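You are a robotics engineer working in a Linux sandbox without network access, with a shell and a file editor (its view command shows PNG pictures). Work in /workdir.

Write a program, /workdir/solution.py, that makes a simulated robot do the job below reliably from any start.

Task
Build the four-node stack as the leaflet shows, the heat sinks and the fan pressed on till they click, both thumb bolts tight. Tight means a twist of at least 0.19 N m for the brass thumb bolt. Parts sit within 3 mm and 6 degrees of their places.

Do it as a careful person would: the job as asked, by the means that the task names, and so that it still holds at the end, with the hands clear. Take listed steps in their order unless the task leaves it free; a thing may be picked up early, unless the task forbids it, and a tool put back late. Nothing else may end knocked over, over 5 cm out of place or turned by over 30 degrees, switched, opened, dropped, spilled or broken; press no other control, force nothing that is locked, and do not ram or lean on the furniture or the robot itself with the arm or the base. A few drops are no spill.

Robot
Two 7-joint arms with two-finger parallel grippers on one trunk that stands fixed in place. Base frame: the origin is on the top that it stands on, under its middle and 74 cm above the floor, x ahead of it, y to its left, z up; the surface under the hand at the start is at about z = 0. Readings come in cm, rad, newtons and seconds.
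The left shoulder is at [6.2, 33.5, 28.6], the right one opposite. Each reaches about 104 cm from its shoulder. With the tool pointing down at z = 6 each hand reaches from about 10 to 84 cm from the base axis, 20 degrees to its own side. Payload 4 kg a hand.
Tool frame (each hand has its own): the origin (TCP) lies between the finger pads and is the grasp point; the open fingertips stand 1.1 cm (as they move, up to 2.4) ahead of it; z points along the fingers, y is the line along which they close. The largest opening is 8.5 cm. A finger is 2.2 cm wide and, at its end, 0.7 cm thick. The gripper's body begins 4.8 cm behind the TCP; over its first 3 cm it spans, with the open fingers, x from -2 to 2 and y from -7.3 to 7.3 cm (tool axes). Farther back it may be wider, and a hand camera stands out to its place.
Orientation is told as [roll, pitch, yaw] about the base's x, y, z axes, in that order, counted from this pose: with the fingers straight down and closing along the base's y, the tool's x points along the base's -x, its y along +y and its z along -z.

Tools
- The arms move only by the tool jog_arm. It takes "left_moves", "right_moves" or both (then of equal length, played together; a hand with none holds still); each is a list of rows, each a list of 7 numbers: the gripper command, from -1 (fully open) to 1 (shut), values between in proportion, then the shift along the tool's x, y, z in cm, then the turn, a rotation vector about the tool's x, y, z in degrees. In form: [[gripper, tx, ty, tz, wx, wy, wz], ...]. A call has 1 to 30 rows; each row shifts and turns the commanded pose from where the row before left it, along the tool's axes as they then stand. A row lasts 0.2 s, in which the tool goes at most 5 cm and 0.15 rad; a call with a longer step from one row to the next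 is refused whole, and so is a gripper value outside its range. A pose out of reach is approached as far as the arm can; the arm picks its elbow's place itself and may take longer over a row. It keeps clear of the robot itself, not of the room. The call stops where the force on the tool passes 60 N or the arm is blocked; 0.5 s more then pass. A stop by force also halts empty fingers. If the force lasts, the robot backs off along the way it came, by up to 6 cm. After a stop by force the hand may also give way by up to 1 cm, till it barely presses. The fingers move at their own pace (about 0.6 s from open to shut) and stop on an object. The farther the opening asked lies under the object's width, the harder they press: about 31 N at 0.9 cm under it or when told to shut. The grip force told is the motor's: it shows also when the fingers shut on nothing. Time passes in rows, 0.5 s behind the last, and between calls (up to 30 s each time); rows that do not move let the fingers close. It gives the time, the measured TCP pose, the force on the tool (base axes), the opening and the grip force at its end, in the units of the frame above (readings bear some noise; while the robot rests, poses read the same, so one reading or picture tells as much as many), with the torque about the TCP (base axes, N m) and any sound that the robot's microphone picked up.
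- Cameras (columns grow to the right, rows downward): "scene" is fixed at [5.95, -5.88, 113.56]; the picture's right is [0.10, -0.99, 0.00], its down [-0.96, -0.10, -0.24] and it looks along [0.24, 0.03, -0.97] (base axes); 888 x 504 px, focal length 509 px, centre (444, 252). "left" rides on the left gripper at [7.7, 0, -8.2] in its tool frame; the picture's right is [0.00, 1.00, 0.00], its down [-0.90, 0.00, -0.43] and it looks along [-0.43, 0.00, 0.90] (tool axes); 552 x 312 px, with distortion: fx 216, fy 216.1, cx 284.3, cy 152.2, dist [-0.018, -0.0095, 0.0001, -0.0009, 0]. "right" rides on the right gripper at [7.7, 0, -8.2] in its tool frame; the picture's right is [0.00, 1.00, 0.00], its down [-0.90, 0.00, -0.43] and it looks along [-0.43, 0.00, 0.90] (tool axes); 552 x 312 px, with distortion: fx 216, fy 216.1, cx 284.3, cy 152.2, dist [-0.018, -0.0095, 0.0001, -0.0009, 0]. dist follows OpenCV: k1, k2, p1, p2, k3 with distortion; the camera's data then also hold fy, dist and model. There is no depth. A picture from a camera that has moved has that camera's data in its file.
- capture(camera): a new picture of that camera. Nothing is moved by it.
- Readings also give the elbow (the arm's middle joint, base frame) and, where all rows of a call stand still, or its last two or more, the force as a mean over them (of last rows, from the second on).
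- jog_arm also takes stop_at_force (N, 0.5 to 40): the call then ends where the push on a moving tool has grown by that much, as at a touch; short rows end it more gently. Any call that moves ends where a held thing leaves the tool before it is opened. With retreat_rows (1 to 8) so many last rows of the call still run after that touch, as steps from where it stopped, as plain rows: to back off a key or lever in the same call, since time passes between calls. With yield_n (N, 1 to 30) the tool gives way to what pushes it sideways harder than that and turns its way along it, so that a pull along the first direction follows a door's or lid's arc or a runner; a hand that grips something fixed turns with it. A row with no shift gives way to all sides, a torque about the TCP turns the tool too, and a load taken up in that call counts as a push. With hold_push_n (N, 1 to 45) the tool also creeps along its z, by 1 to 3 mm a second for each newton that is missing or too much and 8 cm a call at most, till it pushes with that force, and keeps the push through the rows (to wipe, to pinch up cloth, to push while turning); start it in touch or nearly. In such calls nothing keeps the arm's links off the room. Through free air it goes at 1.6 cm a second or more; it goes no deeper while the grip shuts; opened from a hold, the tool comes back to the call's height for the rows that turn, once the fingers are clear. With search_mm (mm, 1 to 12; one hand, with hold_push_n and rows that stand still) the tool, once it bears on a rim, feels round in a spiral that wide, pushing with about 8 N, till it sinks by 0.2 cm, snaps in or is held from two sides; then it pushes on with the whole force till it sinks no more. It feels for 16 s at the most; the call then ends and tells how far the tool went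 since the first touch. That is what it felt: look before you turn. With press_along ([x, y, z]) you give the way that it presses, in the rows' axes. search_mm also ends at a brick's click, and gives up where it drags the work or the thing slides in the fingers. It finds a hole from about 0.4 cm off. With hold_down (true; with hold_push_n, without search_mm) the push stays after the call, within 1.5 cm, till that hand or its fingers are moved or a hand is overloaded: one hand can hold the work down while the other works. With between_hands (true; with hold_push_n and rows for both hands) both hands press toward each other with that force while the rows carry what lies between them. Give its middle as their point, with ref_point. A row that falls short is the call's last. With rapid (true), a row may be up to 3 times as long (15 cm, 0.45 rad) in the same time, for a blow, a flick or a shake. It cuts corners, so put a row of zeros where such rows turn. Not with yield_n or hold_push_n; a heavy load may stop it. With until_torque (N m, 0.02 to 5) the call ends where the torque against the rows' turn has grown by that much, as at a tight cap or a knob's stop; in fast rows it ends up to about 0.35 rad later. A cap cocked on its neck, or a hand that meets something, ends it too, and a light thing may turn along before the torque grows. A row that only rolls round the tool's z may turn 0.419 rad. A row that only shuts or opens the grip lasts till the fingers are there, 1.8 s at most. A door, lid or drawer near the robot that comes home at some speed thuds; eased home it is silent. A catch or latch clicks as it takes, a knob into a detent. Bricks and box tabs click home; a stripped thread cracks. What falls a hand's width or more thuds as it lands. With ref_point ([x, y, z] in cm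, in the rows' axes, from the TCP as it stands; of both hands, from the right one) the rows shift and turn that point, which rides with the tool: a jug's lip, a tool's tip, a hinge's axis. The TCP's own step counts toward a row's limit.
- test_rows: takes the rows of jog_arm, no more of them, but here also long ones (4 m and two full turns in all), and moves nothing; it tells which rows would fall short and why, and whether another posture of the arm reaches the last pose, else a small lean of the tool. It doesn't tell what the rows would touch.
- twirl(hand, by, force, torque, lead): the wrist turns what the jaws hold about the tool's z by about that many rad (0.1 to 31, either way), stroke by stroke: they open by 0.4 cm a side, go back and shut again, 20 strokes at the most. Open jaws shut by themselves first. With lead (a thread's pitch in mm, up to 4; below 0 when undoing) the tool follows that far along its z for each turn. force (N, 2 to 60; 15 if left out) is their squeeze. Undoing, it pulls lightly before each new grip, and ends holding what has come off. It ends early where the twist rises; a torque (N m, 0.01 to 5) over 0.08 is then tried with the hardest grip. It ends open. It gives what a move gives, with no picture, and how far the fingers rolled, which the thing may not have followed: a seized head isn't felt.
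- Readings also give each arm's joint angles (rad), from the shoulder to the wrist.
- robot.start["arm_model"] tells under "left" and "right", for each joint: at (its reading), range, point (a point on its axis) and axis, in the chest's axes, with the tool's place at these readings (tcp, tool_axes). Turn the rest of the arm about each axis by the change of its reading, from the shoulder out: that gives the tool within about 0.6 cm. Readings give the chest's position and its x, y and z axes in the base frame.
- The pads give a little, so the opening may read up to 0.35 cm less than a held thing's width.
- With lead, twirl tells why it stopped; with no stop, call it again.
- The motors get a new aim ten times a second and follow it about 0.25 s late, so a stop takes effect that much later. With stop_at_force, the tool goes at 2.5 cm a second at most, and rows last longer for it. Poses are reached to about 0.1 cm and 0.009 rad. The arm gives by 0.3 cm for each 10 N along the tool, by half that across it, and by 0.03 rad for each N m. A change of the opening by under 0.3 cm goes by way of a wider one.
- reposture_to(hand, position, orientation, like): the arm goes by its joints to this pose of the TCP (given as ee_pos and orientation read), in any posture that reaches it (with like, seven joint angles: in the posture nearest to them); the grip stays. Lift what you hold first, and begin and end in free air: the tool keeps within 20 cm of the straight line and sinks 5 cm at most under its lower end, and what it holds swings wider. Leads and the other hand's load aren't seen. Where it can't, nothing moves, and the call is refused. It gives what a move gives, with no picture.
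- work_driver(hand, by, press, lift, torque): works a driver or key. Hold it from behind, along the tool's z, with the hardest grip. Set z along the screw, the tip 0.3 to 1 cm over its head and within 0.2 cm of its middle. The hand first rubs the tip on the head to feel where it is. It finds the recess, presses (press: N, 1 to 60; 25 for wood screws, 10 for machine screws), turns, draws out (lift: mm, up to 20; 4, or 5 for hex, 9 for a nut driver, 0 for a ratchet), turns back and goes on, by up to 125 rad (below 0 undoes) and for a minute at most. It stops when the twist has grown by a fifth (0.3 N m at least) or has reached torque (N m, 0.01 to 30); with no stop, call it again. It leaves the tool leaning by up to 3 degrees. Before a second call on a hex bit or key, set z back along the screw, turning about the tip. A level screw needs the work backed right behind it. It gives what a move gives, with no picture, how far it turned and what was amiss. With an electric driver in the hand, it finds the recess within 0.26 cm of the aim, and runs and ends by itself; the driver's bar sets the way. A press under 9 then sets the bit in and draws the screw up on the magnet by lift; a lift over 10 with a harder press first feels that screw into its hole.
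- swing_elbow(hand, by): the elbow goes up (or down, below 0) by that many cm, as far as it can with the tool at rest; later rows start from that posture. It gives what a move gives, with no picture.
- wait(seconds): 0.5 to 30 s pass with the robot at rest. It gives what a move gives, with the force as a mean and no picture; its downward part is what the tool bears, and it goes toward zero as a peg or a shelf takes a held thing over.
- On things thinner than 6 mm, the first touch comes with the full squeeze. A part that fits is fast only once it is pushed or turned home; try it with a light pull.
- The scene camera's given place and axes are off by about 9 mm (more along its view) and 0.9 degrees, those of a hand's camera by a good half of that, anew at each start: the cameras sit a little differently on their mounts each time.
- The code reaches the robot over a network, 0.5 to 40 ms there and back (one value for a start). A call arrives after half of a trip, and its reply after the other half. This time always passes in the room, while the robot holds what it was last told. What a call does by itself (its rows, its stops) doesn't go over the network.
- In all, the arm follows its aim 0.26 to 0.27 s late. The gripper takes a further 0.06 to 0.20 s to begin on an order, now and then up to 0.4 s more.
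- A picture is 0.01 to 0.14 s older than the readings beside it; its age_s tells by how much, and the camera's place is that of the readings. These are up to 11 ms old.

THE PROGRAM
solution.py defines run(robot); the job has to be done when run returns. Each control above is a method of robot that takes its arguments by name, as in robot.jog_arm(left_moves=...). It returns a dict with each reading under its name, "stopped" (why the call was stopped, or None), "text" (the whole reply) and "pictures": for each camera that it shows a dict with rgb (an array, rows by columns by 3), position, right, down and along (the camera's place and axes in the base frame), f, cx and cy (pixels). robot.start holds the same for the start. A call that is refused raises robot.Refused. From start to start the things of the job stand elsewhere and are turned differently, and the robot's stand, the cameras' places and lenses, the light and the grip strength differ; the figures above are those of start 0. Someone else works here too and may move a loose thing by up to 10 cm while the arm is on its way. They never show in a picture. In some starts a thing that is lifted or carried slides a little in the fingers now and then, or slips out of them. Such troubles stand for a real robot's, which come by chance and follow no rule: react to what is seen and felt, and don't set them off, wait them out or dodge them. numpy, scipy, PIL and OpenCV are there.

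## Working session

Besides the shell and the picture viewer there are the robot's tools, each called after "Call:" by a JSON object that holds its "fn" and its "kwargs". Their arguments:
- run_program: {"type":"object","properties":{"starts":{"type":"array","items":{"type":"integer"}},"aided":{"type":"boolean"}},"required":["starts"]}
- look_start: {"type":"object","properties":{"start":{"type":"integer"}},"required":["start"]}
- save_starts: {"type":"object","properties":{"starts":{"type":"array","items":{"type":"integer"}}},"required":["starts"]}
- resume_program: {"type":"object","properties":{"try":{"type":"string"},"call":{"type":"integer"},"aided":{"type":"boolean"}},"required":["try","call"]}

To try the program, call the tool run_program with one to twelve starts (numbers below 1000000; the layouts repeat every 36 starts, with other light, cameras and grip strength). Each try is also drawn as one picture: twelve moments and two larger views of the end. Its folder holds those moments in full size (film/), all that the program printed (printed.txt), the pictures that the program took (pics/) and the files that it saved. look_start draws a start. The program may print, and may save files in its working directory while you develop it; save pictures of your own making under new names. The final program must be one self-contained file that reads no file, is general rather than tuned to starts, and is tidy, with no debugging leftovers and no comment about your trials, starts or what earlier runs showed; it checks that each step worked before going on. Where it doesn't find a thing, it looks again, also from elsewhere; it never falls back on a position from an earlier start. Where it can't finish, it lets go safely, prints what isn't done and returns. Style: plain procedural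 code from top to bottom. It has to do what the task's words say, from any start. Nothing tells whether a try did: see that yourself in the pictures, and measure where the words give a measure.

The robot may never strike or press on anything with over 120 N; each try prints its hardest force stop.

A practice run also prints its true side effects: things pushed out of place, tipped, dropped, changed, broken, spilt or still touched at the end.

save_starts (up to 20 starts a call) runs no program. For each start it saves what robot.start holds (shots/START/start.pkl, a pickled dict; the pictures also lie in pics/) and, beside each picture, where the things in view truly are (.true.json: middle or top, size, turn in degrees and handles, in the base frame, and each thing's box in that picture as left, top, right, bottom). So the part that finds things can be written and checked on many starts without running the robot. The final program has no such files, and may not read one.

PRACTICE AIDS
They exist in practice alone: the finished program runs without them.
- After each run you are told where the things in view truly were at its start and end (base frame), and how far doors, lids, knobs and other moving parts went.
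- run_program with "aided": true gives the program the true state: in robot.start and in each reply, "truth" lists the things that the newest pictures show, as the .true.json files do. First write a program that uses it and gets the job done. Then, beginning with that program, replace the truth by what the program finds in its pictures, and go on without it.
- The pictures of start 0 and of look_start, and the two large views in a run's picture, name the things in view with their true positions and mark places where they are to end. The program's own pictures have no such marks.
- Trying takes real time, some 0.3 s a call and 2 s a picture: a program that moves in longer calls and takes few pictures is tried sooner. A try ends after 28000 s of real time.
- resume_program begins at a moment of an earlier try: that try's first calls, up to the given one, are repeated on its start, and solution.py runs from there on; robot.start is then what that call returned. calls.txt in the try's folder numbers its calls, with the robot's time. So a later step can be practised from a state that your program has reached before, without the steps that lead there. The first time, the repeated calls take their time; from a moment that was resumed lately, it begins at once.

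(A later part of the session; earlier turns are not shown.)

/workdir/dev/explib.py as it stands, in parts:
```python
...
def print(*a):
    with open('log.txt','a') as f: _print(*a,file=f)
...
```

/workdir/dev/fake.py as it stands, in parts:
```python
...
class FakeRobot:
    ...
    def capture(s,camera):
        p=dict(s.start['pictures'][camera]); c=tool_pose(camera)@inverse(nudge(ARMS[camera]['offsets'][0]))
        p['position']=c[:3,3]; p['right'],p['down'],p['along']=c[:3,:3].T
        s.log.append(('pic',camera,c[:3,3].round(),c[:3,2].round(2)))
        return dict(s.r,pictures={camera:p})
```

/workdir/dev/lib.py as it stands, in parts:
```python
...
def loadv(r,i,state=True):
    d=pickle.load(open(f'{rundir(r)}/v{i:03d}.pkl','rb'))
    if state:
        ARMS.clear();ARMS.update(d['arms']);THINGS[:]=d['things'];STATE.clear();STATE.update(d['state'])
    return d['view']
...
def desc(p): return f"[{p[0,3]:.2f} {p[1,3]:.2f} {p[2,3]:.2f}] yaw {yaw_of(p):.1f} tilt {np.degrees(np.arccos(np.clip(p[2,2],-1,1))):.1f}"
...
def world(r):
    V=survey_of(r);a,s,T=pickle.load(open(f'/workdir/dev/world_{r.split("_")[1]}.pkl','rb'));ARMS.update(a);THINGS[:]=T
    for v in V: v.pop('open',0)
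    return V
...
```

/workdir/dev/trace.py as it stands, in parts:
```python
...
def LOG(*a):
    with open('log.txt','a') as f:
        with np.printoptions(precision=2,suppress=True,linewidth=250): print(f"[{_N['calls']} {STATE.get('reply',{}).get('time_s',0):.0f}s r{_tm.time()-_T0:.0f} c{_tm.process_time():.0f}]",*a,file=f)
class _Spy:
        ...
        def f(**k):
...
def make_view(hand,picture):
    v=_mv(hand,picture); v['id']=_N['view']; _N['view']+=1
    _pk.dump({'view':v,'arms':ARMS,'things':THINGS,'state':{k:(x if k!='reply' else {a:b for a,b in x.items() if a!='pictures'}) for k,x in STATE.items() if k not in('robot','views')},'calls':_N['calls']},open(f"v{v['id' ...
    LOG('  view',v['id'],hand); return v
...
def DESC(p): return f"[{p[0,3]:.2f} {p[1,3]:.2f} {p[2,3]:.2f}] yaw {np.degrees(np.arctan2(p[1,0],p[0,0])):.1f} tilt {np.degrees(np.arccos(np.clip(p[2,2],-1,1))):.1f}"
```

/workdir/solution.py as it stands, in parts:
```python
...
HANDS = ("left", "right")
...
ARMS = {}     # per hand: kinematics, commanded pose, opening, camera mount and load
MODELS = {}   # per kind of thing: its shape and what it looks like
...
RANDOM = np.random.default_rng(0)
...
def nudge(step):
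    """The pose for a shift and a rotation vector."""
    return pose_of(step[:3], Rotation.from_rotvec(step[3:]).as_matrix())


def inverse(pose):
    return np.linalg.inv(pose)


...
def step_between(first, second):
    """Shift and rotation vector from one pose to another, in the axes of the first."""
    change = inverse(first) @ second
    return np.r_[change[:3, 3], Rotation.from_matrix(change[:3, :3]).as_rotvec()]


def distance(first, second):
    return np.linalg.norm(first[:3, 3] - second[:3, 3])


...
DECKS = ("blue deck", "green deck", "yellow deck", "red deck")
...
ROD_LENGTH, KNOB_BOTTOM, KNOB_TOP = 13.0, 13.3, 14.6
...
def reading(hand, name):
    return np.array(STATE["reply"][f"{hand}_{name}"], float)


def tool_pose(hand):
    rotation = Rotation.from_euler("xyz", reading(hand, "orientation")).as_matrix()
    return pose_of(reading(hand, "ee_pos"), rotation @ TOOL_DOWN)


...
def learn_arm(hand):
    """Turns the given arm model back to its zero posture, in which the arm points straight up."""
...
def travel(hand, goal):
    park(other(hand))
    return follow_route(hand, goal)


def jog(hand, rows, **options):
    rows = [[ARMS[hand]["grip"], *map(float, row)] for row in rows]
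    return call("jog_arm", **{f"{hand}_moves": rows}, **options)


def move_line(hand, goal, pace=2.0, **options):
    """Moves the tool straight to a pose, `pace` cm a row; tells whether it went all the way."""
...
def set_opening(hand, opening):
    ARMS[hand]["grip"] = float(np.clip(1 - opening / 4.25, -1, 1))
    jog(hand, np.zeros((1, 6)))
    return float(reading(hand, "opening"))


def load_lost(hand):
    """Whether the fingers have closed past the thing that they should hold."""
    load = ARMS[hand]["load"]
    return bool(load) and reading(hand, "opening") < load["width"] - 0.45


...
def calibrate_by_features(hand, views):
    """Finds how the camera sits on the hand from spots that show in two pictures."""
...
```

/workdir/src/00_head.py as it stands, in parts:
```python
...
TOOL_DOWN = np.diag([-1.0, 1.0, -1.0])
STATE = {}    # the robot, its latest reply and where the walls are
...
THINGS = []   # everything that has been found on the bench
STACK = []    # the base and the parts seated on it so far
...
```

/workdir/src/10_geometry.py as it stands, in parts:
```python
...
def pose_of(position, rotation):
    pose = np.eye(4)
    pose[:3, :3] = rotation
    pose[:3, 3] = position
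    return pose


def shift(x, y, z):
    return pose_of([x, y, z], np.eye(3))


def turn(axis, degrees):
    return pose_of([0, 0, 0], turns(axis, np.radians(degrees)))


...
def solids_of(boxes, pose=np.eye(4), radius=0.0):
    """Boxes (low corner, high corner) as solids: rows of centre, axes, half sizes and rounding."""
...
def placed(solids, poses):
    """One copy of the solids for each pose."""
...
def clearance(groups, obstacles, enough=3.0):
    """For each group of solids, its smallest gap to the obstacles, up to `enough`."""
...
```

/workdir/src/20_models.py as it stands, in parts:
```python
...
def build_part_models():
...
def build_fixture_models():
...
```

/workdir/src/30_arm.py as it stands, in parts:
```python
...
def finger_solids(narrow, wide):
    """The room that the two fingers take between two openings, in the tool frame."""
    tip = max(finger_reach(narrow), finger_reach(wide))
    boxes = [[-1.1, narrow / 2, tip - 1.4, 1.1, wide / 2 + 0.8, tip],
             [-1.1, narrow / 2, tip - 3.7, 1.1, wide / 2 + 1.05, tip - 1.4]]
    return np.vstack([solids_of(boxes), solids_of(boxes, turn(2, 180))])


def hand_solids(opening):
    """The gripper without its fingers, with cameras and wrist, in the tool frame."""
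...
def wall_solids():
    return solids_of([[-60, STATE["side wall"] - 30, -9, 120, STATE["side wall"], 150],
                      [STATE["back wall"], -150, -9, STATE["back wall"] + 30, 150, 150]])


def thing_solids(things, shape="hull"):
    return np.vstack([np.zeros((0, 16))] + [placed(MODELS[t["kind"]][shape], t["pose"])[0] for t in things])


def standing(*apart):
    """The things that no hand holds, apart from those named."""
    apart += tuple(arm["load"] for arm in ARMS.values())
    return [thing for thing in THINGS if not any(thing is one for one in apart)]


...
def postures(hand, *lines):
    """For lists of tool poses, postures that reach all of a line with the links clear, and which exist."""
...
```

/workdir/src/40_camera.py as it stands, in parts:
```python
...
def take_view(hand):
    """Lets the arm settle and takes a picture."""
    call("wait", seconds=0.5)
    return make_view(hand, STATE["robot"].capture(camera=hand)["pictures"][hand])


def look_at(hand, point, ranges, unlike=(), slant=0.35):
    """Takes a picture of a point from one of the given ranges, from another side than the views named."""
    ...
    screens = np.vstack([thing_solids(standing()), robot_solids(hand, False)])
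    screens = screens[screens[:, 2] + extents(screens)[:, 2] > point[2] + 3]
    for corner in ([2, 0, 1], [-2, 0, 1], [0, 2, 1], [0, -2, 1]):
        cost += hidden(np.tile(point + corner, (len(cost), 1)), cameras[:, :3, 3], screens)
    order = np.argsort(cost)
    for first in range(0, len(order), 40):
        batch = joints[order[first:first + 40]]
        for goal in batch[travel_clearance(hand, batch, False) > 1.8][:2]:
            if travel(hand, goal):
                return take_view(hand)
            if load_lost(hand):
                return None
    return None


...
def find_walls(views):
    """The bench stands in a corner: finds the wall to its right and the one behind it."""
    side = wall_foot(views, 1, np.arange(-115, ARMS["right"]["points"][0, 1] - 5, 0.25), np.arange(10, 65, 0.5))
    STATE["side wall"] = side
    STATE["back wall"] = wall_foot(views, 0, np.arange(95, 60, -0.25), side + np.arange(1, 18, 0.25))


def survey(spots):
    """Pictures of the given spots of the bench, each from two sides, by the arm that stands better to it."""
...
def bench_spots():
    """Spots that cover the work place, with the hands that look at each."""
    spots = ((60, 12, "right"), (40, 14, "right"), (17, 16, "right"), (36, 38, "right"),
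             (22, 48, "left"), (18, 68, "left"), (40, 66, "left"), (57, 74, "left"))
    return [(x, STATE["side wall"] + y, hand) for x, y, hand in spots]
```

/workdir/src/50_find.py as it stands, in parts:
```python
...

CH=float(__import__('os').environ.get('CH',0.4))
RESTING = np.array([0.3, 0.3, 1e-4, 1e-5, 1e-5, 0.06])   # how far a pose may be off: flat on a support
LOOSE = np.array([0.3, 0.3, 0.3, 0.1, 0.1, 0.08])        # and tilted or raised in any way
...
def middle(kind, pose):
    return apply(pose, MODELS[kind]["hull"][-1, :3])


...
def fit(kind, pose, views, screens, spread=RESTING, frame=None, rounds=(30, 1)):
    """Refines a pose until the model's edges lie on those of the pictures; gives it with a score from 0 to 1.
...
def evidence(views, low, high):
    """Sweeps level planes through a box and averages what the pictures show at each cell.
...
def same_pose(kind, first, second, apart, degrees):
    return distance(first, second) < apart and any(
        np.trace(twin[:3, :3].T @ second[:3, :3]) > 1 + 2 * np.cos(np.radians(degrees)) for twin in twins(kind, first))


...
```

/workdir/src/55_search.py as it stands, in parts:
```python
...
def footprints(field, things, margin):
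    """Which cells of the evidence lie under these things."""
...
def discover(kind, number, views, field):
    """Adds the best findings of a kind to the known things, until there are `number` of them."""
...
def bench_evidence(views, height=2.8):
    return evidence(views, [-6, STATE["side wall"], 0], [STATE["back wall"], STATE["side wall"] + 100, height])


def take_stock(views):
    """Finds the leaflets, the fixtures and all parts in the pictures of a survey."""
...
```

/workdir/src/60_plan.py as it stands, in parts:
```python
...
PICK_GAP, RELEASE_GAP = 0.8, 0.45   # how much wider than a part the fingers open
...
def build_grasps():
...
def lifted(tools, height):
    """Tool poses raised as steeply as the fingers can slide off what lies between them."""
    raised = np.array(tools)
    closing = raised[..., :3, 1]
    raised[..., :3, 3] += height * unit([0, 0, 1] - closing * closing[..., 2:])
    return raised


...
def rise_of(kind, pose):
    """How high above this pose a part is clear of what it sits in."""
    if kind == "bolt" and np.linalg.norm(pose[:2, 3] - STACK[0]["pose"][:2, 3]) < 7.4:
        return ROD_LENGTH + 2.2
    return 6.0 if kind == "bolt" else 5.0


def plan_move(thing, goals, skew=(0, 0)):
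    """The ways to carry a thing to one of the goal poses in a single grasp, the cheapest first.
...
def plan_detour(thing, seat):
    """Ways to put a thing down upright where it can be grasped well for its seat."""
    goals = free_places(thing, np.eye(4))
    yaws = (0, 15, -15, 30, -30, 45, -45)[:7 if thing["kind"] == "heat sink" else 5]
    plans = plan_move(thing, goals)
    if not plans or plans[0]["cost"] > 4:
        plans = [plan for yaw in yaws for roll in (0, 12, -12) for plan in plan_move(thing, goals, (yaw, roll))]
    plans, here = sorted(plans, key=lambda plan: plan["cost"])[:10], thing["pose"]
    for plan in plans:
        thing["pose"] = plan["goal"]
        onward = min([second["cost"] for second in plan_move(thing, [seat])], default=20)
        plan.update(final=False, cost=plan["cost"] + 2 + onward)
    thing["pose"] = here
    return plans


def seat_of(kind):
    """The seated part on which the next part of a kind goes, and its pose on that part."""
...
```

```bash
cd /workdir && cat > /tmp/t.py <<'EOF'
exec(open('/workdir/dev/lib.py').read())
build_part_models();build_fixture_models();build_grasps()
for r,p in (('10_8',[54.4,-42]),('9_19',[46.4,-86.9])):
    world(r)
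    for t in THINGS: t['seated']=False
    STACK[:]=[t for t in THINGS if t['kind']=='base']
    th=min(THINGS,key=lambda t:np.linalg.norm(t['pose'][:2,3]-p));THINGS[:]=[t for t in THINGS if t is th or t['kind'] not in('heat sink','drive','board')]
    print([desc(t['pose']) for t in THINGS if t['kind'] in('bolt','holder')],STATE['side wall'])
    room=np.vstack([thing_solids(standing(th),'solids'),wall_solids(),solids_of([[-9,-150,-9,120,150,-.15]])]);R=[]
    for yaw in range(0,360,5):
      for lean in range(-65,66,5):
        for roll in (-24,-18,-12,-6,0,6,12,18,24):
            dip=1.1*np.sin(np.radians(lean))
            R.append((yaw,lean,roll,shift(*th['pose'][:2,3],.15+2.7*abs(np.radians(roll)))@turn(2,yaw)@turn(0,roll)@shift(-dip,0,abs(dip))@turn(1,lean)@pose_of([0,0,2.3],TOOL_DOWN)))
    T=np.array([x[3] for x in R]);j,ok=postures('right',T)
    for w in (4.0,4.6):
        c=clearance(placed(hand_solids(w),T),room);f=clearance(placed(finger_solids(2.2,w),T),room);c[~ok|(f<0)]=-9
        for ro in (0,12,24): 
            i=np.argmax(np.where([abs(x[2])<=ro for x in R],c,-9));print(w,R[i][:3],c[i].round(2),f[i].round(2))
EOF
python /tmp/t.py
```

```text
['[55.93 -33.81 0.50] yaw -0.0 tilt 0.2', '[55.89 -28.62 0.49] yaw 0.0 tilt 0.8', '[55.96 -31.21 0.00] yaw 91.0 tilt 0.0'] -44.5
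4.0 (290, -20, 0) -0.67 0.17
4.0 (280, -30, 12) 0.62 0.2
4.0 (270, -25, 24) 1.12 0.21
4.6 (290, -20, 0) -0.67 0.06
4.6 (280, -30, 12) 0.62 0.13
4.6 (270, -25, 24) 1.12 0.08
['[49.08 -73.90 0.40] yaw 0.0 tilt 0.8', '[49.27 -79.07 0.37] yaw -0.0 tilt 0.1', '[49.15 -76.47 -0.00] yaw -87.9 tilt 0.0'] -89.5
4.0 (290, -20, 0) -0.13 0.2
4.0 (275, -25, 12) 0.99 0.19
4.0 (270, -25, 18) 1.16 0.19
4.6 (290, -20, 0) -0.13 0.2
4.6 (275, -25, 12) 0.99 0.13
4.6 (270, -25, 18) 1.16 0.1
```

```bash
cd /workdir && python - <<'EOF'
s=open('src/60_plan.py').read()
s=s.replace('''    yaws = (0, 15, -15, 30, -30, 45, -45)[:7 if thing["kind"] == "heat sink" else 5]
    plans = plan_move(thing, goals)
    if not plans or plans[0]["cost"] > 4:
        plans = [plan for yaw in yaws for roll in (0, 12, -12) for plan in plan_move(thing, goals, (yaw, roll))]
''','''    most = np.array([45 if thing["kind"] == "heat sink" else 30, 15])
    plans = plan_move(thing, goals)
    for count in range(150):
        if min([plan["cost"] for plan in plans], default=99) < 4 + count / 15:
            break
        plans += plan_move(thing, goals, most * RANDOM.uniform(-1, 1, 2) * [count % 5 != 4, count % 2 == 0])
''')
open('src/60_plan.py','w').write(s)
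s=open('src/40_camera.py').read()
s=s.replace('''            if travel(hand, goal):
                return take_view(hand)
''','''            if travel(hand, goal):
                view, load = take_view(hand), ARMS[hand]["load"]
                view["robot"] = np.vstack([view["robot"], thing_solids([load] if load else [])])
                return view
''')
s=s.replace('''    return make_view(hand, STATE["robot"].capture(camera=hand)["pictures"][hand])
''','''    view, load = make_view(hand, STATE["robot"].capture(camera=hand)["pictures"][hand]), ARMS[hand]["load"]
    if load:
        load["pose"] = view["tool"] @ load["in hand"]
    return view
''')
open('src/40_camera.py','w').write(s)
s=open('src/50_find.py').read()
s=s.replace("CH=float(__import__('os').environ.get('CH',0.4))\n","").replace("CH *","0.4 *")
open('src/50_find.py','w').write(s)
s=open('src/55_search.py').read()
s=s.replace("evidence(views, [-6, STATE","evidence(views, [-4, STATE")
s+='''

def first_survey():
    """Surveys the bench from high up and well away from its back, where tall things may stand."""
    views = [make_view(hand, STATE["robot"].start["pictures"][hand]) for hand in HANDS]
    find_walls(views)
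    side, STATE["back wall"] = STATE["side wall"], 68
    MODELS["unseen"] = {"hull": solids_of([[44, side, 0, 80, side + 130, 16], [57, side + 19, 0, 80, side + 130, 27]])}
    THINGS.append({"kind": "unseen", "pose": np.eye(4)})
    views += survey(bench_spots())
    THINGS.clear()
    for hand in HANDS:
        calibrate_by_features(hand, views)
    find_walls(views)
    take_stock(views)


def look_around(point, count, ranges=(24, 30, 37)):
    """Pictures of a point from several sides, by the arm that is at work if it stands well to it."""
    def awkwardness(hand):
        reach = np.linalg.norm(point[:2] - ARMS[hand]["points"][0, :2])
        return max(reach - 62, 0) + max(16 - reach, 0) + 3 * (tool_pose(hand)[2, 3] > 48) - 30 * bool(ARMS[hand]["load"])
    hand, views = min(HANDS, key=awkwardness), []
    for _ in range(count):
        views += filter(None, [look_at(hand, point, ranges, views)])
    return views


def forget(thing):
    THINGS[:] = [one for one in THINGS if one is not thing]


def search(kind, views, low, high):
    """Looks for one more thing of a kind within a rectangle; tells whether there is one."""
    number = 1 + sum(thing["kind"] == kind for thing in THINGS)
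    low, high = np.maximum(low, [-4, STATE["side wall"]]), np.minimum(high, [STATE["back wall"], 150])
    bottom, top = (13.8, 15.0) if kind == "bolt" else (0, 4.4)
    field = evidence(views, [*low, bottom], [*high, top])
    if kind in ("drive", "heat sink"):
        field["maps"][:, :, footprints(field, standing(), 0.3)] = 0
    discover(kind, number, views, field)
    return sum(thing["kind"] == kind for thing in THINGS) == number


def find_again(thing):
    """Searches around the place where a thing was last known to be."""
    forget(thing)
    spot = middle(thing["kind"], thing["pose"]) * [1, 1, 0]
    return search(thing["kind"], look_around(spot, 3), spot[:2] - 19, spot[:2] + 19)
'''
open('src/55_search.py','w').write(s)
EOF
cat > src/70_handle.py <<'EOF'


# ---------------------------------------------------------------- picking and placing

def screens_for(*things):
    return thing_solids([one for one in THINGS if not any(one is thing for thing in things)], "solids")


def aim_exactly(hand, goal):
    """Goes to a pose and offsets the command until the tool, whose joints stick a little, is really there."""
    move_line(hand, goal, 1.0, stop_at_force=8)
    for _ in range(4):
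        miss = step_between(tool_pose(hand), goal)
        if not 0.035 < np.linalg.norm(miss * [1, 1, 0.3, 2, 2, 4]) < 0.5:
            break
        move_line(hand, ARMS[hand]["aim"] @ nudge(0.8 * miss))
    LOG("aimed", step_between(tool_pose(hand), goal) * [10, 10, 10, 57, 57, 57])  #DEV


def let_go(hand, rise=5.0):
    """Opens the fingers a little and draws them up and away."""
    arm = ARMS[hand]
    arm["load"]["pose"] = tool_pose(hand) @ arm["load"]["in hand"]
    set_opening(hand, max(arm["load"]["width"], reading(hand, "opening")) + RELEASE_GAP)
    arm["load"] = None
    move_line(hand, lifted(arm["aim"], rise), 1.0)


def pick_up(plan):
    """Grasps a thing, after a last look that it is still there, and lifts it."""
    thing, hand, width = plan["thing"], plan["hand"], plan["grasp"]["width"]
    kind, arm = thing["kind"], ARMS[hand]
    rise = rise_of(kind, thing["pose"])
    set_opening(hand, width + plan["gap"])
    if not travel(hand, plan["posture"]):
        return False
    pose, score = fit(kind, thing["pose"], [take_view(hand)], screens_for(thing), RESTING / 3, rounds=(6, 1))
    if kind == "bolt":
        pose = shift(*(pose - thing["pose"])[:3, 3]) @ thing["pose"]
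    LOG("last look", kind, round(score, 2), step_between(thing["pose"], pose) * [10, 10, 10, 57, 57, 57])  #DEV
    if score < 0.08 or not same_pose(kind, pose, thing["pose"], 0.3, 6):
        find_again(thing)
        return False
    tool = pose @ inverse(thing["pose"]) @ plan["pick"]
    thing["pose"] = pose
    move_line(hand, tool, 0.5, stop_at_force=6)
    if distance(tool_pose(hand), tool) < 0.35:
        tip = shift(0, 0, 2)
        offset = step_between(tool_pose(hand) @ tip, pose @ plan["grasp"]["pose"] @ tip) * [1, 0, 1, 0, 1, 0]
        thing["in hand"] = tip @ nudge(offset) @ inverse(plan["grasp"]["pose"] @ tip)
        thing["width"], arm["load"] = width, thing
        if -0.4 < set_opening(hand, 0) - width < plan["gap"] - 0.5:
            move_line(hand, lifted(arm["aim"], rise), 0.5, stop_at_force=15)
            if not load_lost(hand) and distance(tool_pose(hand), tool) > rise - 1:
                return True
            move_line(hand, lifted(tool, 3 * load_lost(hand)), 0.5, stop_at_force=6)
        set_opening(hand, width + plan["gap"])
        arm["load"] = None
    move_line(hand, lifted(tool, rise), 1.0)
    find_again(thing)
    return False


def check_load(hand, view):
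    """Measures how the load sits in the fingers, where it may have slid or turned."""
    load = ARMS[hand]["load"]
    arguments = (load["kind"], load["pose"], [view], np.zeros((0, 16)))
    pads = view["tool"] @ shift(0, 0, 1.8)
    pose, score = fit(*arguments, np.array([0.06, 0.04, 0.015, 0.005, 0.01, 0.01]), pads, (6, 1))
    slid, slid_score = fit(*arguments, np.array([0.3, 0.04, 0.3, 0.01, 0.1, 0.01]), pads, (60, 10, 1))
    LOG("in hand", round(score, 2), step_between(pads, pose @ inverse(load["pose"]) @ pads) * [10, 10, 10, 57, 57, 57], round(slid_score, 2), step_between(pads, slid @ inverse(load["pose"]) @ pads) * [10, 10, 10, 57, 57, 57])  #DEV
    load["pose"] = slid if slid_score > 1.15 * score else pose
    load["in hand"] = inverse(view["tool"]) @ load["pose"]


def check_support(support, view):
    """Measures the seated part that is to take the next one; the whole stack follows if it has shifted."""
    pose, score = fit(support["kind"], support["pose"], [view], screens_for(support), RESTING / 4, rounds=(6, 1))
    LOG("support", support["kind"], round(score, 2), step_between(support["pose"], pose) * [10, 10, 10, 57, 57, 57])  #DEV
    if score > 0.08:
        support["pose"] = pose


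def heard_snap():
    return "snap" in STATE["reply"]["text"].partition("heard")[2]


def set_down(hand, tool, start, force):
    """Lowers the load from `start` cm above a tool pose until it bears; tells how much too high it stays."""
    aim_exactly(hand, lifted(tool, start))
    move_line(hand, lifted(ARMS[hand]["aim"], -start - 0.3), 0.2, stop_at_force=force)
    LOG("down", round(tool_pose(hand)[2, 3] - tool[2, 3], 2))  #DEV
    return tool_pose(hand)[2, 3] - tool[2, 3]


def insert(hand, goal):
    """Feels the load into its seat, trying all around the measured place."""
    load = ARMS[hand]["load"]
    tool = goal @ inverse(load["in hand"])
    for number in range(10):
        offset = 0.07 * np.sqrt(number) * np.array([np.cos(2.4 * number), np.sin(2.4 * number), 0])
        height = set_down(hand, shift(*offset) @ tool, 0.6 if load["kind"] == "heat sink" else 1.2, 4)
        if load["kind"] in ("heat sink", "fan") and not heard_snap() and height < 0.4:
            jog(hand, np.zeros((10, 6)), hold_push_n=20, search_mm=2, press_along=(-tool[2, :3]).tolist())
            ARMS[hand]["aim"] = tool_pose(hand)
            LOG("pressed", step_between(tool, tool_pose(hand)) * [10, 10, 10, 57, 57, 57])  #DEV
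        if heard_snap() if load["kind"] in ("heat sink", "fan") else height < 0.15:
            return True
        if load_lost(hand):
            break
    return False


def insert_bolt(hand, goal):
    tool = goal @ inverse(ARMS[hand]["load"]["in hand"])
    aim_exactly(hand, lifted(tool, ROD_LENGTH + 0.8))
    take_view(hand)  #DEV
    for height in (ROD_LENGTH - 2, 6, 2, -0.5):
        if not move_line(hand, lifted(ARMS[hand]["aim"], height + tool[2, 3] - ARMS[hand]["aim"][2, 3]), 0.3, stop_at_force=3):
            break
    LOG("bolt down", round(tool_pose(hand)[2, 3] - tool[2, 3], 2))  #DEV
    return tool_pose(hand)[2, 3] - tool[2, 3] < 1.5


def put_down(plan):
    """Carries the load to its goal, sets it there and looks at the result; tells whether it is seated."""
    thing, hand, goal = plan["thing"], plan["hand"], plan["goal"]
    kind = thing["kind"]
    rise = rise_of(kind, goal)
    if travel(hand, postures(hand, *[lifted(goal @ plan["grasp"]["pose"], height) for height in (rise, 0)])[0][0, 0]):
        view = take_view(hand)
        if plan["final"]:
            check_load(hand, view)
            support, offset = seat_of(kind)
            check_support(support, view)
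            goal = support["pose"] @ offset
            thing["seated"] = insert_bolt(hand, goal) if kind == "bolt" else insert(hand, goal)
        else:
            set_down(hand, goal @ inverse(thing["in hand"]), 1.2, 3)
    let_go(hand)
    pose, score = fit(kind, thing["pose"], [take_view(hand)], screens_for(thing), RESTING / 3, rounds=(10, 1))
    LOG("after", kind, thing["seated"], round(score, 2), step_between(goal, pose) * [10, 10, 10, 57, 57, 57])  #DEV
    if thing["seated"]:
        thing["pose"] = goal
        STACK.append(thing)
    else:
        find_again(thing)
    return thing["seated"]


def install(kind):
    """Puts the next part of a kind on the stack, by way of a free spot if no single grasp will do."""
    for _ in range(6):
        support, offset = seat_of(kind)
        seat = support["pose"] @ offset
        loose = [thing for thing in THINGS if thing["kind"] == kind and not thing["seated"]]
        plans = [plan for thing in loose for plan in plan_move(thing, [seat])]
        if min([plan["cost"] for plan in plans], default=99) > 4.5:
            plans += [plan for thing in loose for plan in plan_detour(thing, seat)]
        if not plans:
            for thing in loose:
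                forget(thing)
            search(kind, survey(bench_spots()), [-99, -199], [199, STATE["side wall"] + 90])
            continue
        plan = min(plans, key=lambda plan: plan["cost"] + 20 * max(0.18 - plan["thing"]["score"], 0))
        LOG("PLAN", kind, plan["hand"], plan["final"], round(plan["cost"], 1), DESC(plan["thing"]["pose"]), "grasp", DESC(plan["grasp"]["pose"]), plan["grasp"]["width"], round(plan["gap"], 1))  #DEV
        if pick_up(plan) and put_down(plan):
            return True
    return False


def run(robot):
    STATE.update(robot=robot, reply=robot.start)
    for hand in HANDS:
        learn_arm(hand)
    build_part_models()
    build_fixture_models()
    build_grasps()
    first_survey()
    STACK.extend(thing for thing in THINGS if thing["kind"] == "base")
    STACK[0]["seated"] = True
    for kind in [kind for deck in DECKS for kind in (deck, "board", "drive", "heat sink")] + ["roof", "fan", "bolt", "bolt"]:
        if not install(kind):
            print("not done:", kind)
            return
EOF
cat > dev/build.sh <<'EOF'
cd /workdir; cat src/*.py $* dev/trace.py > solution.py; python -m pyflakes solution.py 2>/dev/null; python -c "compile(open('/workdir/solution.py').read(),'s','exec')"; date
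EOF
sed -i "s/{'view':v,'arms':ARMS,/{'view':v,'stack':STACK,'arms':ARMS,/" dev/trace.py; sed -i "s/THINGS\[:\]=d\['things'\];/THINGS[:]=d['things'];STACK[:]=d.get('stack',[]);/" dev/lib.py; sh dev/build.sh; python dev/plan.py 10_8 9_19
```

```text
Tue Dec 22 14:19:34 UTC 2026
10_8 5 
   FAIL heat sink [54.38 -42.02 0.00] yaw 74.4 tilt 0.0

9_19 8 heR5/45 yeR5/32 *heR8/20g2.0 
   FAIL heat sink [46.38 -86.88 -0.00] yaw 17.2 tilt 0.0
```

Call:
{"fn": "run_program", "kwargs": {"starts": [0,11]}}

```text
start 0: the program ran to its end; ended at 581 s after 392 calls; force stops 0; side effects: none; picture: runs/011_start0/film.png
truly, at the start (base frame, cm): stack base middle [25.5, -1.1, 1.0], turned -4.0 degrees; blue deck middle [41.5, 30.1, 1.7], turned -88.0 degrees; node board middle [16.6, -17.8, 0.8], turned -35.0 degrees; silver drive middle [34.0, 11.9, 1.1], turned 71.0 degrees; green deck middle [16.3, 16.5, 1.7], turned -101.0 degrees; node board middle [22.5, -35.2, 2.2], turned 114.0 degrees; silver drive middle [40.6, -19.6, 1.1], turned -90.0 degrees; yellow deck middle [26.5, 31.4, 1.7], turned -90.0 degrees; node board middle [34.2, -39.3, 0.8], turned -12.0 degrees; silver drive middle [47.7, -18.6, 1.6], turned 3.0 degrees; red deck middle [45.6, 14.6, 1.7], turned 179.0 degrees; node board middle [31.5, -19.3, 2.4], turned -37.0 degrees; silver drive middle [46.0, -35.3, 1.1], turned -102.0 degrees; white roof middle [43.9, 1.0, 0.6], turned -94.0 degrees; black heat sink middle [59.8, -28.7, 0.7], turned 47.0 degrees; black heat sink middle [68.5, -29.0, 0.7], turned -88.0 degrees
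truly, at the end (base frame, cm): stack base middle [25.5, -1.1, 1.0], turned -4.0 degrees; blue deck middle [25.5, -1.1, 3.1], turned -4.0 degrees; node board middle [16.6, -17.8, 0.8], turned -35.0 degrees; silver drive middle [34.0, 11.9, 1.1], turned 71.0 degrees; green deck middle [16.3, 16.5, 1.7], turned -101.0 degrees; node board middle [22.5, -35.2, 2.2], turned 114.0 degrees; silver drive middle [25.8, 2.9, 2.8], turned 176.0 degrees; yellow deck middle [26.5, 31.4, 1.7], turned -90.0 degrees; node board middle [34.2, -39.3, 0.8], turned -12.0 degrees; silver drive middle [47.7, -18.6, 1.6], turned 3.0 degrees; red deck middle [45.6, 14.6, 1.7], turned 179.0 degrees; node board middle [25.5, -2.7, 3.0], turned -4.0 degrees; silver drive middle [46.0, -35.3, 1.1], turned -102.0 degrees; white roof middle [43.9, 1.0, 0.6], turned -94.0 degrees; black heat sink middle [24.1, -1.8, 6.0], turned 176.0 degrees; black heat sink middle [23.9, -1.6, 3.4], turned -6.0 degrees
not done: heat sink

start 11: the program ran to its end; ended at 426 s after 286 calls; force stops 0; side effects: none; picture: runs/011_start11/film.png
truly, at the start (base frame, cm): stack base middle [23.8, -1.2, 1.0], turned -24.0 degrees; blue deck middle [44.0, 31.2, 1.7], turned -87.0 degrees; node board middle [22.5, -17.6, 2.6], turned 161.0 degrees; silver drive middle [32.8, -39.9, 1.1], turned -141.0 degrees; green deck middle [18.8, 15.6, 1.7], turned -94.0 degrees; node board middle [37.3, -11.8, 1.9], turned 97.0 degrees; silver drive middle [48.0, -13.3, 1.6], turned 2.0 degrees; yellow deck middle [26.0, 32.2, 1.7], turned -104.0 degrees; node board middle [44.3, -38.1, 1.5], turned -154.0 degrees; silver drive middle [65.7, -28.9, 1.1], turned 23.0 degrees; red deck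 middle [41.7, 16.8, 1.7], turned -88.0 degrees; node board middle [47.1, -3.1, 1.8], turned -154.0 degrees; silver drive middle [48.3, -21.3, 1.6], turned 2.0 degrees; white roof middle [44.4, 2.0, 0.6], turned -88.0 degrees; black heat sink middle [12.4, -21.8, 0.7], turned -12.0 degrees; black heat sink middle [21.8, -37.7, 0.7], turned 153.0 degrees
truly, at the end (base frame, cm): stack base middle [23.8, -1.2, 1.0], turned -24.0 degrees; blue deck middle [23.7, -1.2, 3.1], turned -24.0 degrees; node board middle [22.5, -17.6, 2.6], turned 161.0 degrees; silver drive middle [25.5, 2.3, 5.0], turned 156.0 degrees; green deck middle [18.8, 15.6, 1.7], turned -94.0 degrees; node board middle [23.1, -2.8, 3.0], turned -24.0 degrees; silver drive middle [25.3, 2.4, 2.8], turned -24.0 degrees; yellow deck middle [26.0, 32.2, 1.7], turned -104.0 degrees; node board middle [44.3, -38.1, 1.5], turned -154.0 degrees; silver drive middle [65.7, -28.9, 1.1], turned 23.0 degrees; red deck middle [41.7, 16.8, 1.7], turned -88.0 degrees; node board middle [47.1, -3.1, 1.8], turned -154.0 degrees; silver drive middle [28.1, 8.1, 0.6], turned -26.0 degrees; white roof middle [44.4, 2.0, 0.6], turned -88.0 degrees; black heat sink middle [12.4, -21.8, 0.7], turned -12.0 degrees; black heat sink middle [21.8, -37.7, 0.7], turned 153.0 degrees
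not done: drive
```

```bash
cd /workdir; grep -v "   \. \|  view\|found\|spare" runs/011_start0/log.txt | cut -c1-190 | head -60
```

```text
[54 75s r44 c3] calibrated left 638 451 [-0.14  0.11 -0.19] [ 0.97 -0.56  0.63]
[54 75s r44 c4] calibrated right 480 335 [-0.03 -0.37  0.3 ] [ 0.07  0.38 -0.13]
[54 75s r58 c17] mount change [ 0.   -0.02 -0.06 -0.08  0.04 -0.04] [-0.02 -0.01 -0.04 -0.1   0.05 -0.07]
[54 75s r58 c17] mount change [ 0.01 -0.03  0.02 -0.04 -0.01 -0.01] [-0.01 -0.02  0.   -0.01  0.01 -0.01]
[54 75s r69 c28] PLAN blue deck left True 0.5 [41.56 30.10 -0.00] yaw -88.2 tilt 0.0 grasp [0.00 3.90 2.87] yaw 0.0 tilt 180.0 1.8 0.8
[58 110s r81 c28] last look blue deck 0.44 [ 0.36 -0.22  0.   -0.   -0.    0.04]
[65 126s r91 c28] in hand 0.39 [ 0.46  0.15  0.01 -0.08 -0.48  0.05] 0.39 [ 0.48  0.15  0.37 -0.31 -0.56  0.11]
[65 126s r91 c28] support base 0.39 [ 0.28 -0.73  0.   -0.    0.   -0.1 ]
[70 131s r94 c28] aimed [-0.71 -0.12 -0.01  0.36  0.08 -0.19]
[71 133s r95 c28] down 0.43
[76 137s r98 c28] aimed [-0.22 -0.03 -0.21 -0.32  0.08  0.38]
[77 139s r99 c28] down 0.03
[81 143s r102 c28] after blue deck True 0.38 [-0.09  0.53  0.22  0.09  0.08  0.22]
[81 143s r102 c28] PLAN board left True 0.7 [31.51 -19.23 1.54] yaw -37.5 tilt 0.3 grasp [2.43 0.05 2.56] yaw 0.0 tilt 170.0 5.2 0.8
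[85 148s r104 c28] last look board 0.22 [ 0.27 -0.78  0.    0.    0.   -0.05]
[91 159s r111 c28] in hand 0.19 [-0.13  0.12 -0.03  0.04 -0.22  0.44] 0.2 [ 0.42  0.08 -0.53  0.12 -1.34  0.65]
[91 159s r111 c28] support blue deck 0.31 [-0.15  0.48  0.    0.   -0.    0.23]
[93 162s r113 c28] aimed [-0.07 -0.12 -0.61  0.23 -0.36  0.26]
[94 165s r116 c28] down -0.04
[98 169s r118 c28] after board True 0.22 [ 0.08 -0.36 -0.44 -0.11 -0.13  0.26]
[98 169s r119 c29] PLAN drive left True 0.8 [40.67 -19.57 -0.00] yaw 90.1 tilt 0.0 grasp [0.00 0.00 3.53] yaw 180.0 tilt 180.0 1.1 0.8
[102 178s r123 c29] last look drive 0.23 [-0.09  0.88 -0.    0.   -0.   -0.01]
[109 192s r132 c29] in hand 0.19 [-0.36 -0.01 -0.   -0.    0.17  0.  ] 0.22 [-0.63 -0.    0.35 -0.03  0.91  0.02]
[109 192s r132 c29] support blue deck 0.32 [ 0.25  0.1  -0.   -0.   -0.   -0.09]
[110 194s r133 c29] aimed [ 0.07  0.14 -0.54 -0.14  0.    0.08]
[111 196s r135 c29] down 0.01
[115 200s r138 c29] after drive True 0.27 [ 0.26  0.35  0.06 -0.14 -0.    0.09]
[115 200s r138 c29] PLAN heat sink right True 2.2 [59.86 -28.62 -0.00] yaw 45.7 tilt 0.0 grasp [0.00 0.00 2.82] yaw -90.0 tilt 180.0 2.8 0.8
[121 211s r143 c29] last look heat sink 0.46 [-0.52 -0.57 -0.   -0.   -0.    0.22]
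[128 226s r153 c29] in hand 0.15 [ 0.53 -0.02  0.04  0.    0.11 -0.01] 0.42 [ 3.35 -0.07 -2.82  0.05  2.93 -0.05]
[128 226s r153 c29] support board 0.31 [ 0.34  0.54 -0.    0.    0.    0.06]
[133 232s r157 c29] aimed [ 1.53 -0.39  0.19  0.22  0.15 -0.34]
[134 233s r158 c29] down 0.41
[139 237s r161 c29] aimed [-0.68  0.61  0.   -0.24  0.26 -0.34]
[140 238s r162 c29] down 0.45
[145 242s r166 c29] aimed [ 0.77  0.29  0.23 -0.05  0.21  0.  ]
[146 243s r167 c29] down 0.41
[151 247s r170 c29] aimed [ 0.07 -0.21 -0.03 -0.16 -0.3   0.  ]
[152 248s r171 c29] down 0.46
[157 252s r174 c29] aimed [-0.35 -0.56 -0.01 -0.05  0.15 -0.05]
[158 254s r176 c29] down 0.47
[163 257s r179 c29] aimed [-0.07  0.92 -0.42  0.46  0.04  0.  ]
[164 258s r180 c29] down 0.53
[169 262s r183 c29] aimed [-0.06 -0.32 -0.63  0.35 -0.42  0.  ]
[170 263s r184 c29] down 0.44
[174 266s r188 c30] aimed [ 0.05  0.09 -0.83  0.46  0.09  0.01]
[175 268s r189 c30] down 0.44
[177 269s r191 c30] aimed [-0.22 -0.11  0.48 -0.05  0.21  0.  ]
[178 270s r192 c30] down 0.44
[182 273s r195 c30] aimed [-0.02 -0.13  0.77  0.46  0.04  0.  ]
[183 275s r197 c30] down 0.42
[187 278s r199 c30] after heat sink False 0.19 [-1.69  0.04  4.17 -0.02  0.41  0.2 ]
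[196 292s r207 c30] PLAN heat sink right True 2.9 [68.50 -28.98 0.00] yaw 94.1 tilt 0.0 grasp [0.00 0.22 2.97] yaw 90.0 tilt 170.0 2.8 0.8
[197 294s r209 c31] PLAN heat sink right True 2.9 [68.50 -28.98 0.00] yaw 94.1 tilt 0.0 grasp [0.00 0.22 2.97] yaw 90.0 tilt 170.0 2.8 0.8
[202 307s r215 c31] last look heat sink 0.44 [-0.21  0.02 -0.    0.   -0.   -0.71]
[210 327s r227 c32] in hand 0.46 [ 0.53 -0.01  0.04 -0.01  0.16  0.05] 0.53 [ 0.09 -0.01  0.34 -0.03  3.91  0.04]
[210 327s r227 c32] support board 0.16 [-1.12 -0.2  -0.   -0.   -0.    0.06]
[215 333s r234 c32] aimed [ 0.1  -0.1   1.58 -0.13 -0.04 -0.18]
[216 334s r236 c32] down 0.69
[220 337s r238 c32] aimed [ 0.04  0.17  0.68 -0.16  0.13 -0.06]
```

```bash
cd /workdir && ls -la . src dev && wc -l src/*.py
```

```text
.:
total 124
drwxr-xr-x  9 agent agent  4096 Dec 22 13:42 .
drwxr-xr-x 22 root  root   4096 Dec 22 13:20 ..
drwxr-xr-x  2 agent agent  4096 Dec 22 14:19 dev
drwxr-xr-x  2 agent agent  4096 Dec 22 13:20 pics
drwxr-xr-x 28 agent agent  4096 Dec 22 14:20 runs
drwxr-xr-x 38 agent agent  4096 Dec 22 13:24 shots
-rw-r--r--  1 agent agent 83031 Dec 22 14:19 solution.py
drwxr-xr-x  2 agent agent  4096 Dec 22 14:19 src
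drwxr-xr-x  3 agent agent  4096 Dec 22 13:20 start0
drwxr-xr-x  2 agent agent  4096 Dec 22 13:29 viz

dev:
total 344
drwxr-xr-x 2 agent agent  4096 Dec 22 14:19 .
drwxr-xr-x 9 agent agent  4096 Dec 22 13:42 ..
-rw-r--r-- 1 agent agent   286 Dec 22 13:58 all.sh
-rw-r--r-- 1 agent agent  2858 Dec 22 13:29 ba.py
-rw-r--r-- 1 agent agent   175 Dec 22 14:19 build.sh
-rw-r--r-- 1 agent agent   619 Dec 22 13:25 e1.py
-rw-r--r-- 1 agent agent  1917 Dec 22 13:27 e2.py
-rw-r--r-- 1 agent agent  1620 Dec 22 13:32 e3.py
-rw-r--r-- 1 agent agent  2087 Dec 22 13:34 e4.py
-rw-r--r-- 1 agent agent   437 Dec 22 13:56 e5.py
-rw-r--r-- 1 agent agent  2359 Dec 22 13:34 explib.py
-rw-r--r-- 1 agent agent  1204 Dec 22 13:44 fake.py
-rw-r--r-- 1 agent agent  7280 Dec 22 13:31 fitdims.py
-rw-r--r-- 1 agent agent  1520 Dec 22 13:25 geo.py
-rw-r--r-- 1 agent agent  2645 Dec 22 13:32 kin.py
-rw-r--r-- 1 agent agent  4337 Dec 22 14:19 lib.py
-rw-r--r-- 1 agent agent   795 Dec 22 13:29 meas.py
-rw-r--r-- 1 agent agent  1201 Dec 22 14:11 plan.py
-rw-r--r-- 1 agent agent   409 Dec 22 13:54 redo.py
-rw-r--r-- 1 agent agent   810 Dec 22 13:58 stock.py
-rw-r--r-- 1 agent agent   792 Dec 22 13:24 summ.py
-rw-r--r-- 1 agent agent   723 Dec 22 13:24 summ2.py
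-rw-r--r-- 1 agent agent    77 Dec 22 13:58 surveys.txt
-rw-r--r-- 1 agent agent  2139 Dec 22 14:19 trace.py
-rw-r--r-- 1 agent agent 13859 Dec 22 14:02 world_0.pkl
-rw-r--r-- 1 agent agent 13859 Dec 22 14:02 world_1.pkl
-rw-r--r-- 1 agent agent 13870 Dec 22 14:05 world_10.pkl
-rw-r--r-- 1 agent agent 14056 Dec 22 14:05 world_11.pkl
-rw-r--r-- 1 agent agent 13651 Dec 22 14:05 world_12.pkl
-rw-r--r-- 1 agent agent 13874 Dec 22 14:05 world_13.pkl
-rw-r--r-- 1 agent agent 13683 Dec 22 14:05 world_19.pkl
-rw-r--r-- 1 agent agent 13461 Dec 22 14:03 world_2.pkl
-rw-r--r-- 1 agent agent 13872 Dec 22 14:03 world_3.pkl
-rw-r--r-- 1 agent agent 13840 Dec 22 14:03 world_4.pkl
-rw-r--r-- 1 agent agent 13864 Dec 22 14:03 world_5.pkl
-rw-r--r-- 1 agent agent 14057 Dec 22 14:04 world_6.pkl
-rw-r--r-- 1 agent agent 14044 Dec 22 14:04 world_7.pkl
-rw-r--r-- 1 agent agent 13865 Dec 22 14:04 world_8.pkl
-rw-r--r-- 1 agent agent 13870 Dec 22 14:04 world_9.pkl

src:
total 112
drwxr-xr-x 2 agent agent  4096 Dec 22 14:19 .
drwxr-xr-x 9 agent agent  4096 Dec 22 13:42 ..
-rw-r--r-- 1 agent agent   870 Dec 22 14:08 00_head.py
-rw-r--r-- 1 agent agent  5402 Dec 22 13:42 10_geometry.py
-rw-r--r-- 1 agent agent  8371 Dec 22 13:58 20_models.py
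-rw-r--r-- 1 agent agent 14220 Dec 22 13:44 30_arm.py
-rw-r--r-- 1 agent agent  8039 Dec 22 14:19 40_camera.py
-rw-r--r-- 1 agent agent  2652 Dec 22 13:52 45_calibrate.py
-rw-r--r-- 1 agent agent 14242 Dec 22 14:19 50_find.py
-rw-r--r-- 1 agent agent  8889 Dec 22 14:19 55_search.py
-rw-r--r-- 1 agent agent  9434 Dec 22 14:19 60_plan.py
-rw-r--r-- 1 agent agent  8773 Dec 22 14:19 70_handle.py
   20 src/00_head.py
  139 src/10_geometry.py
  150 src/20_models.py
  296 src/30_arm.py
  157 src/40_camera.py
   43 src/45_calibrate.py
  255 src/50_find.py
  167 src/55_search.py
  163 src/60_plan.py
  185 src/70_handle.py
 1575 total
```

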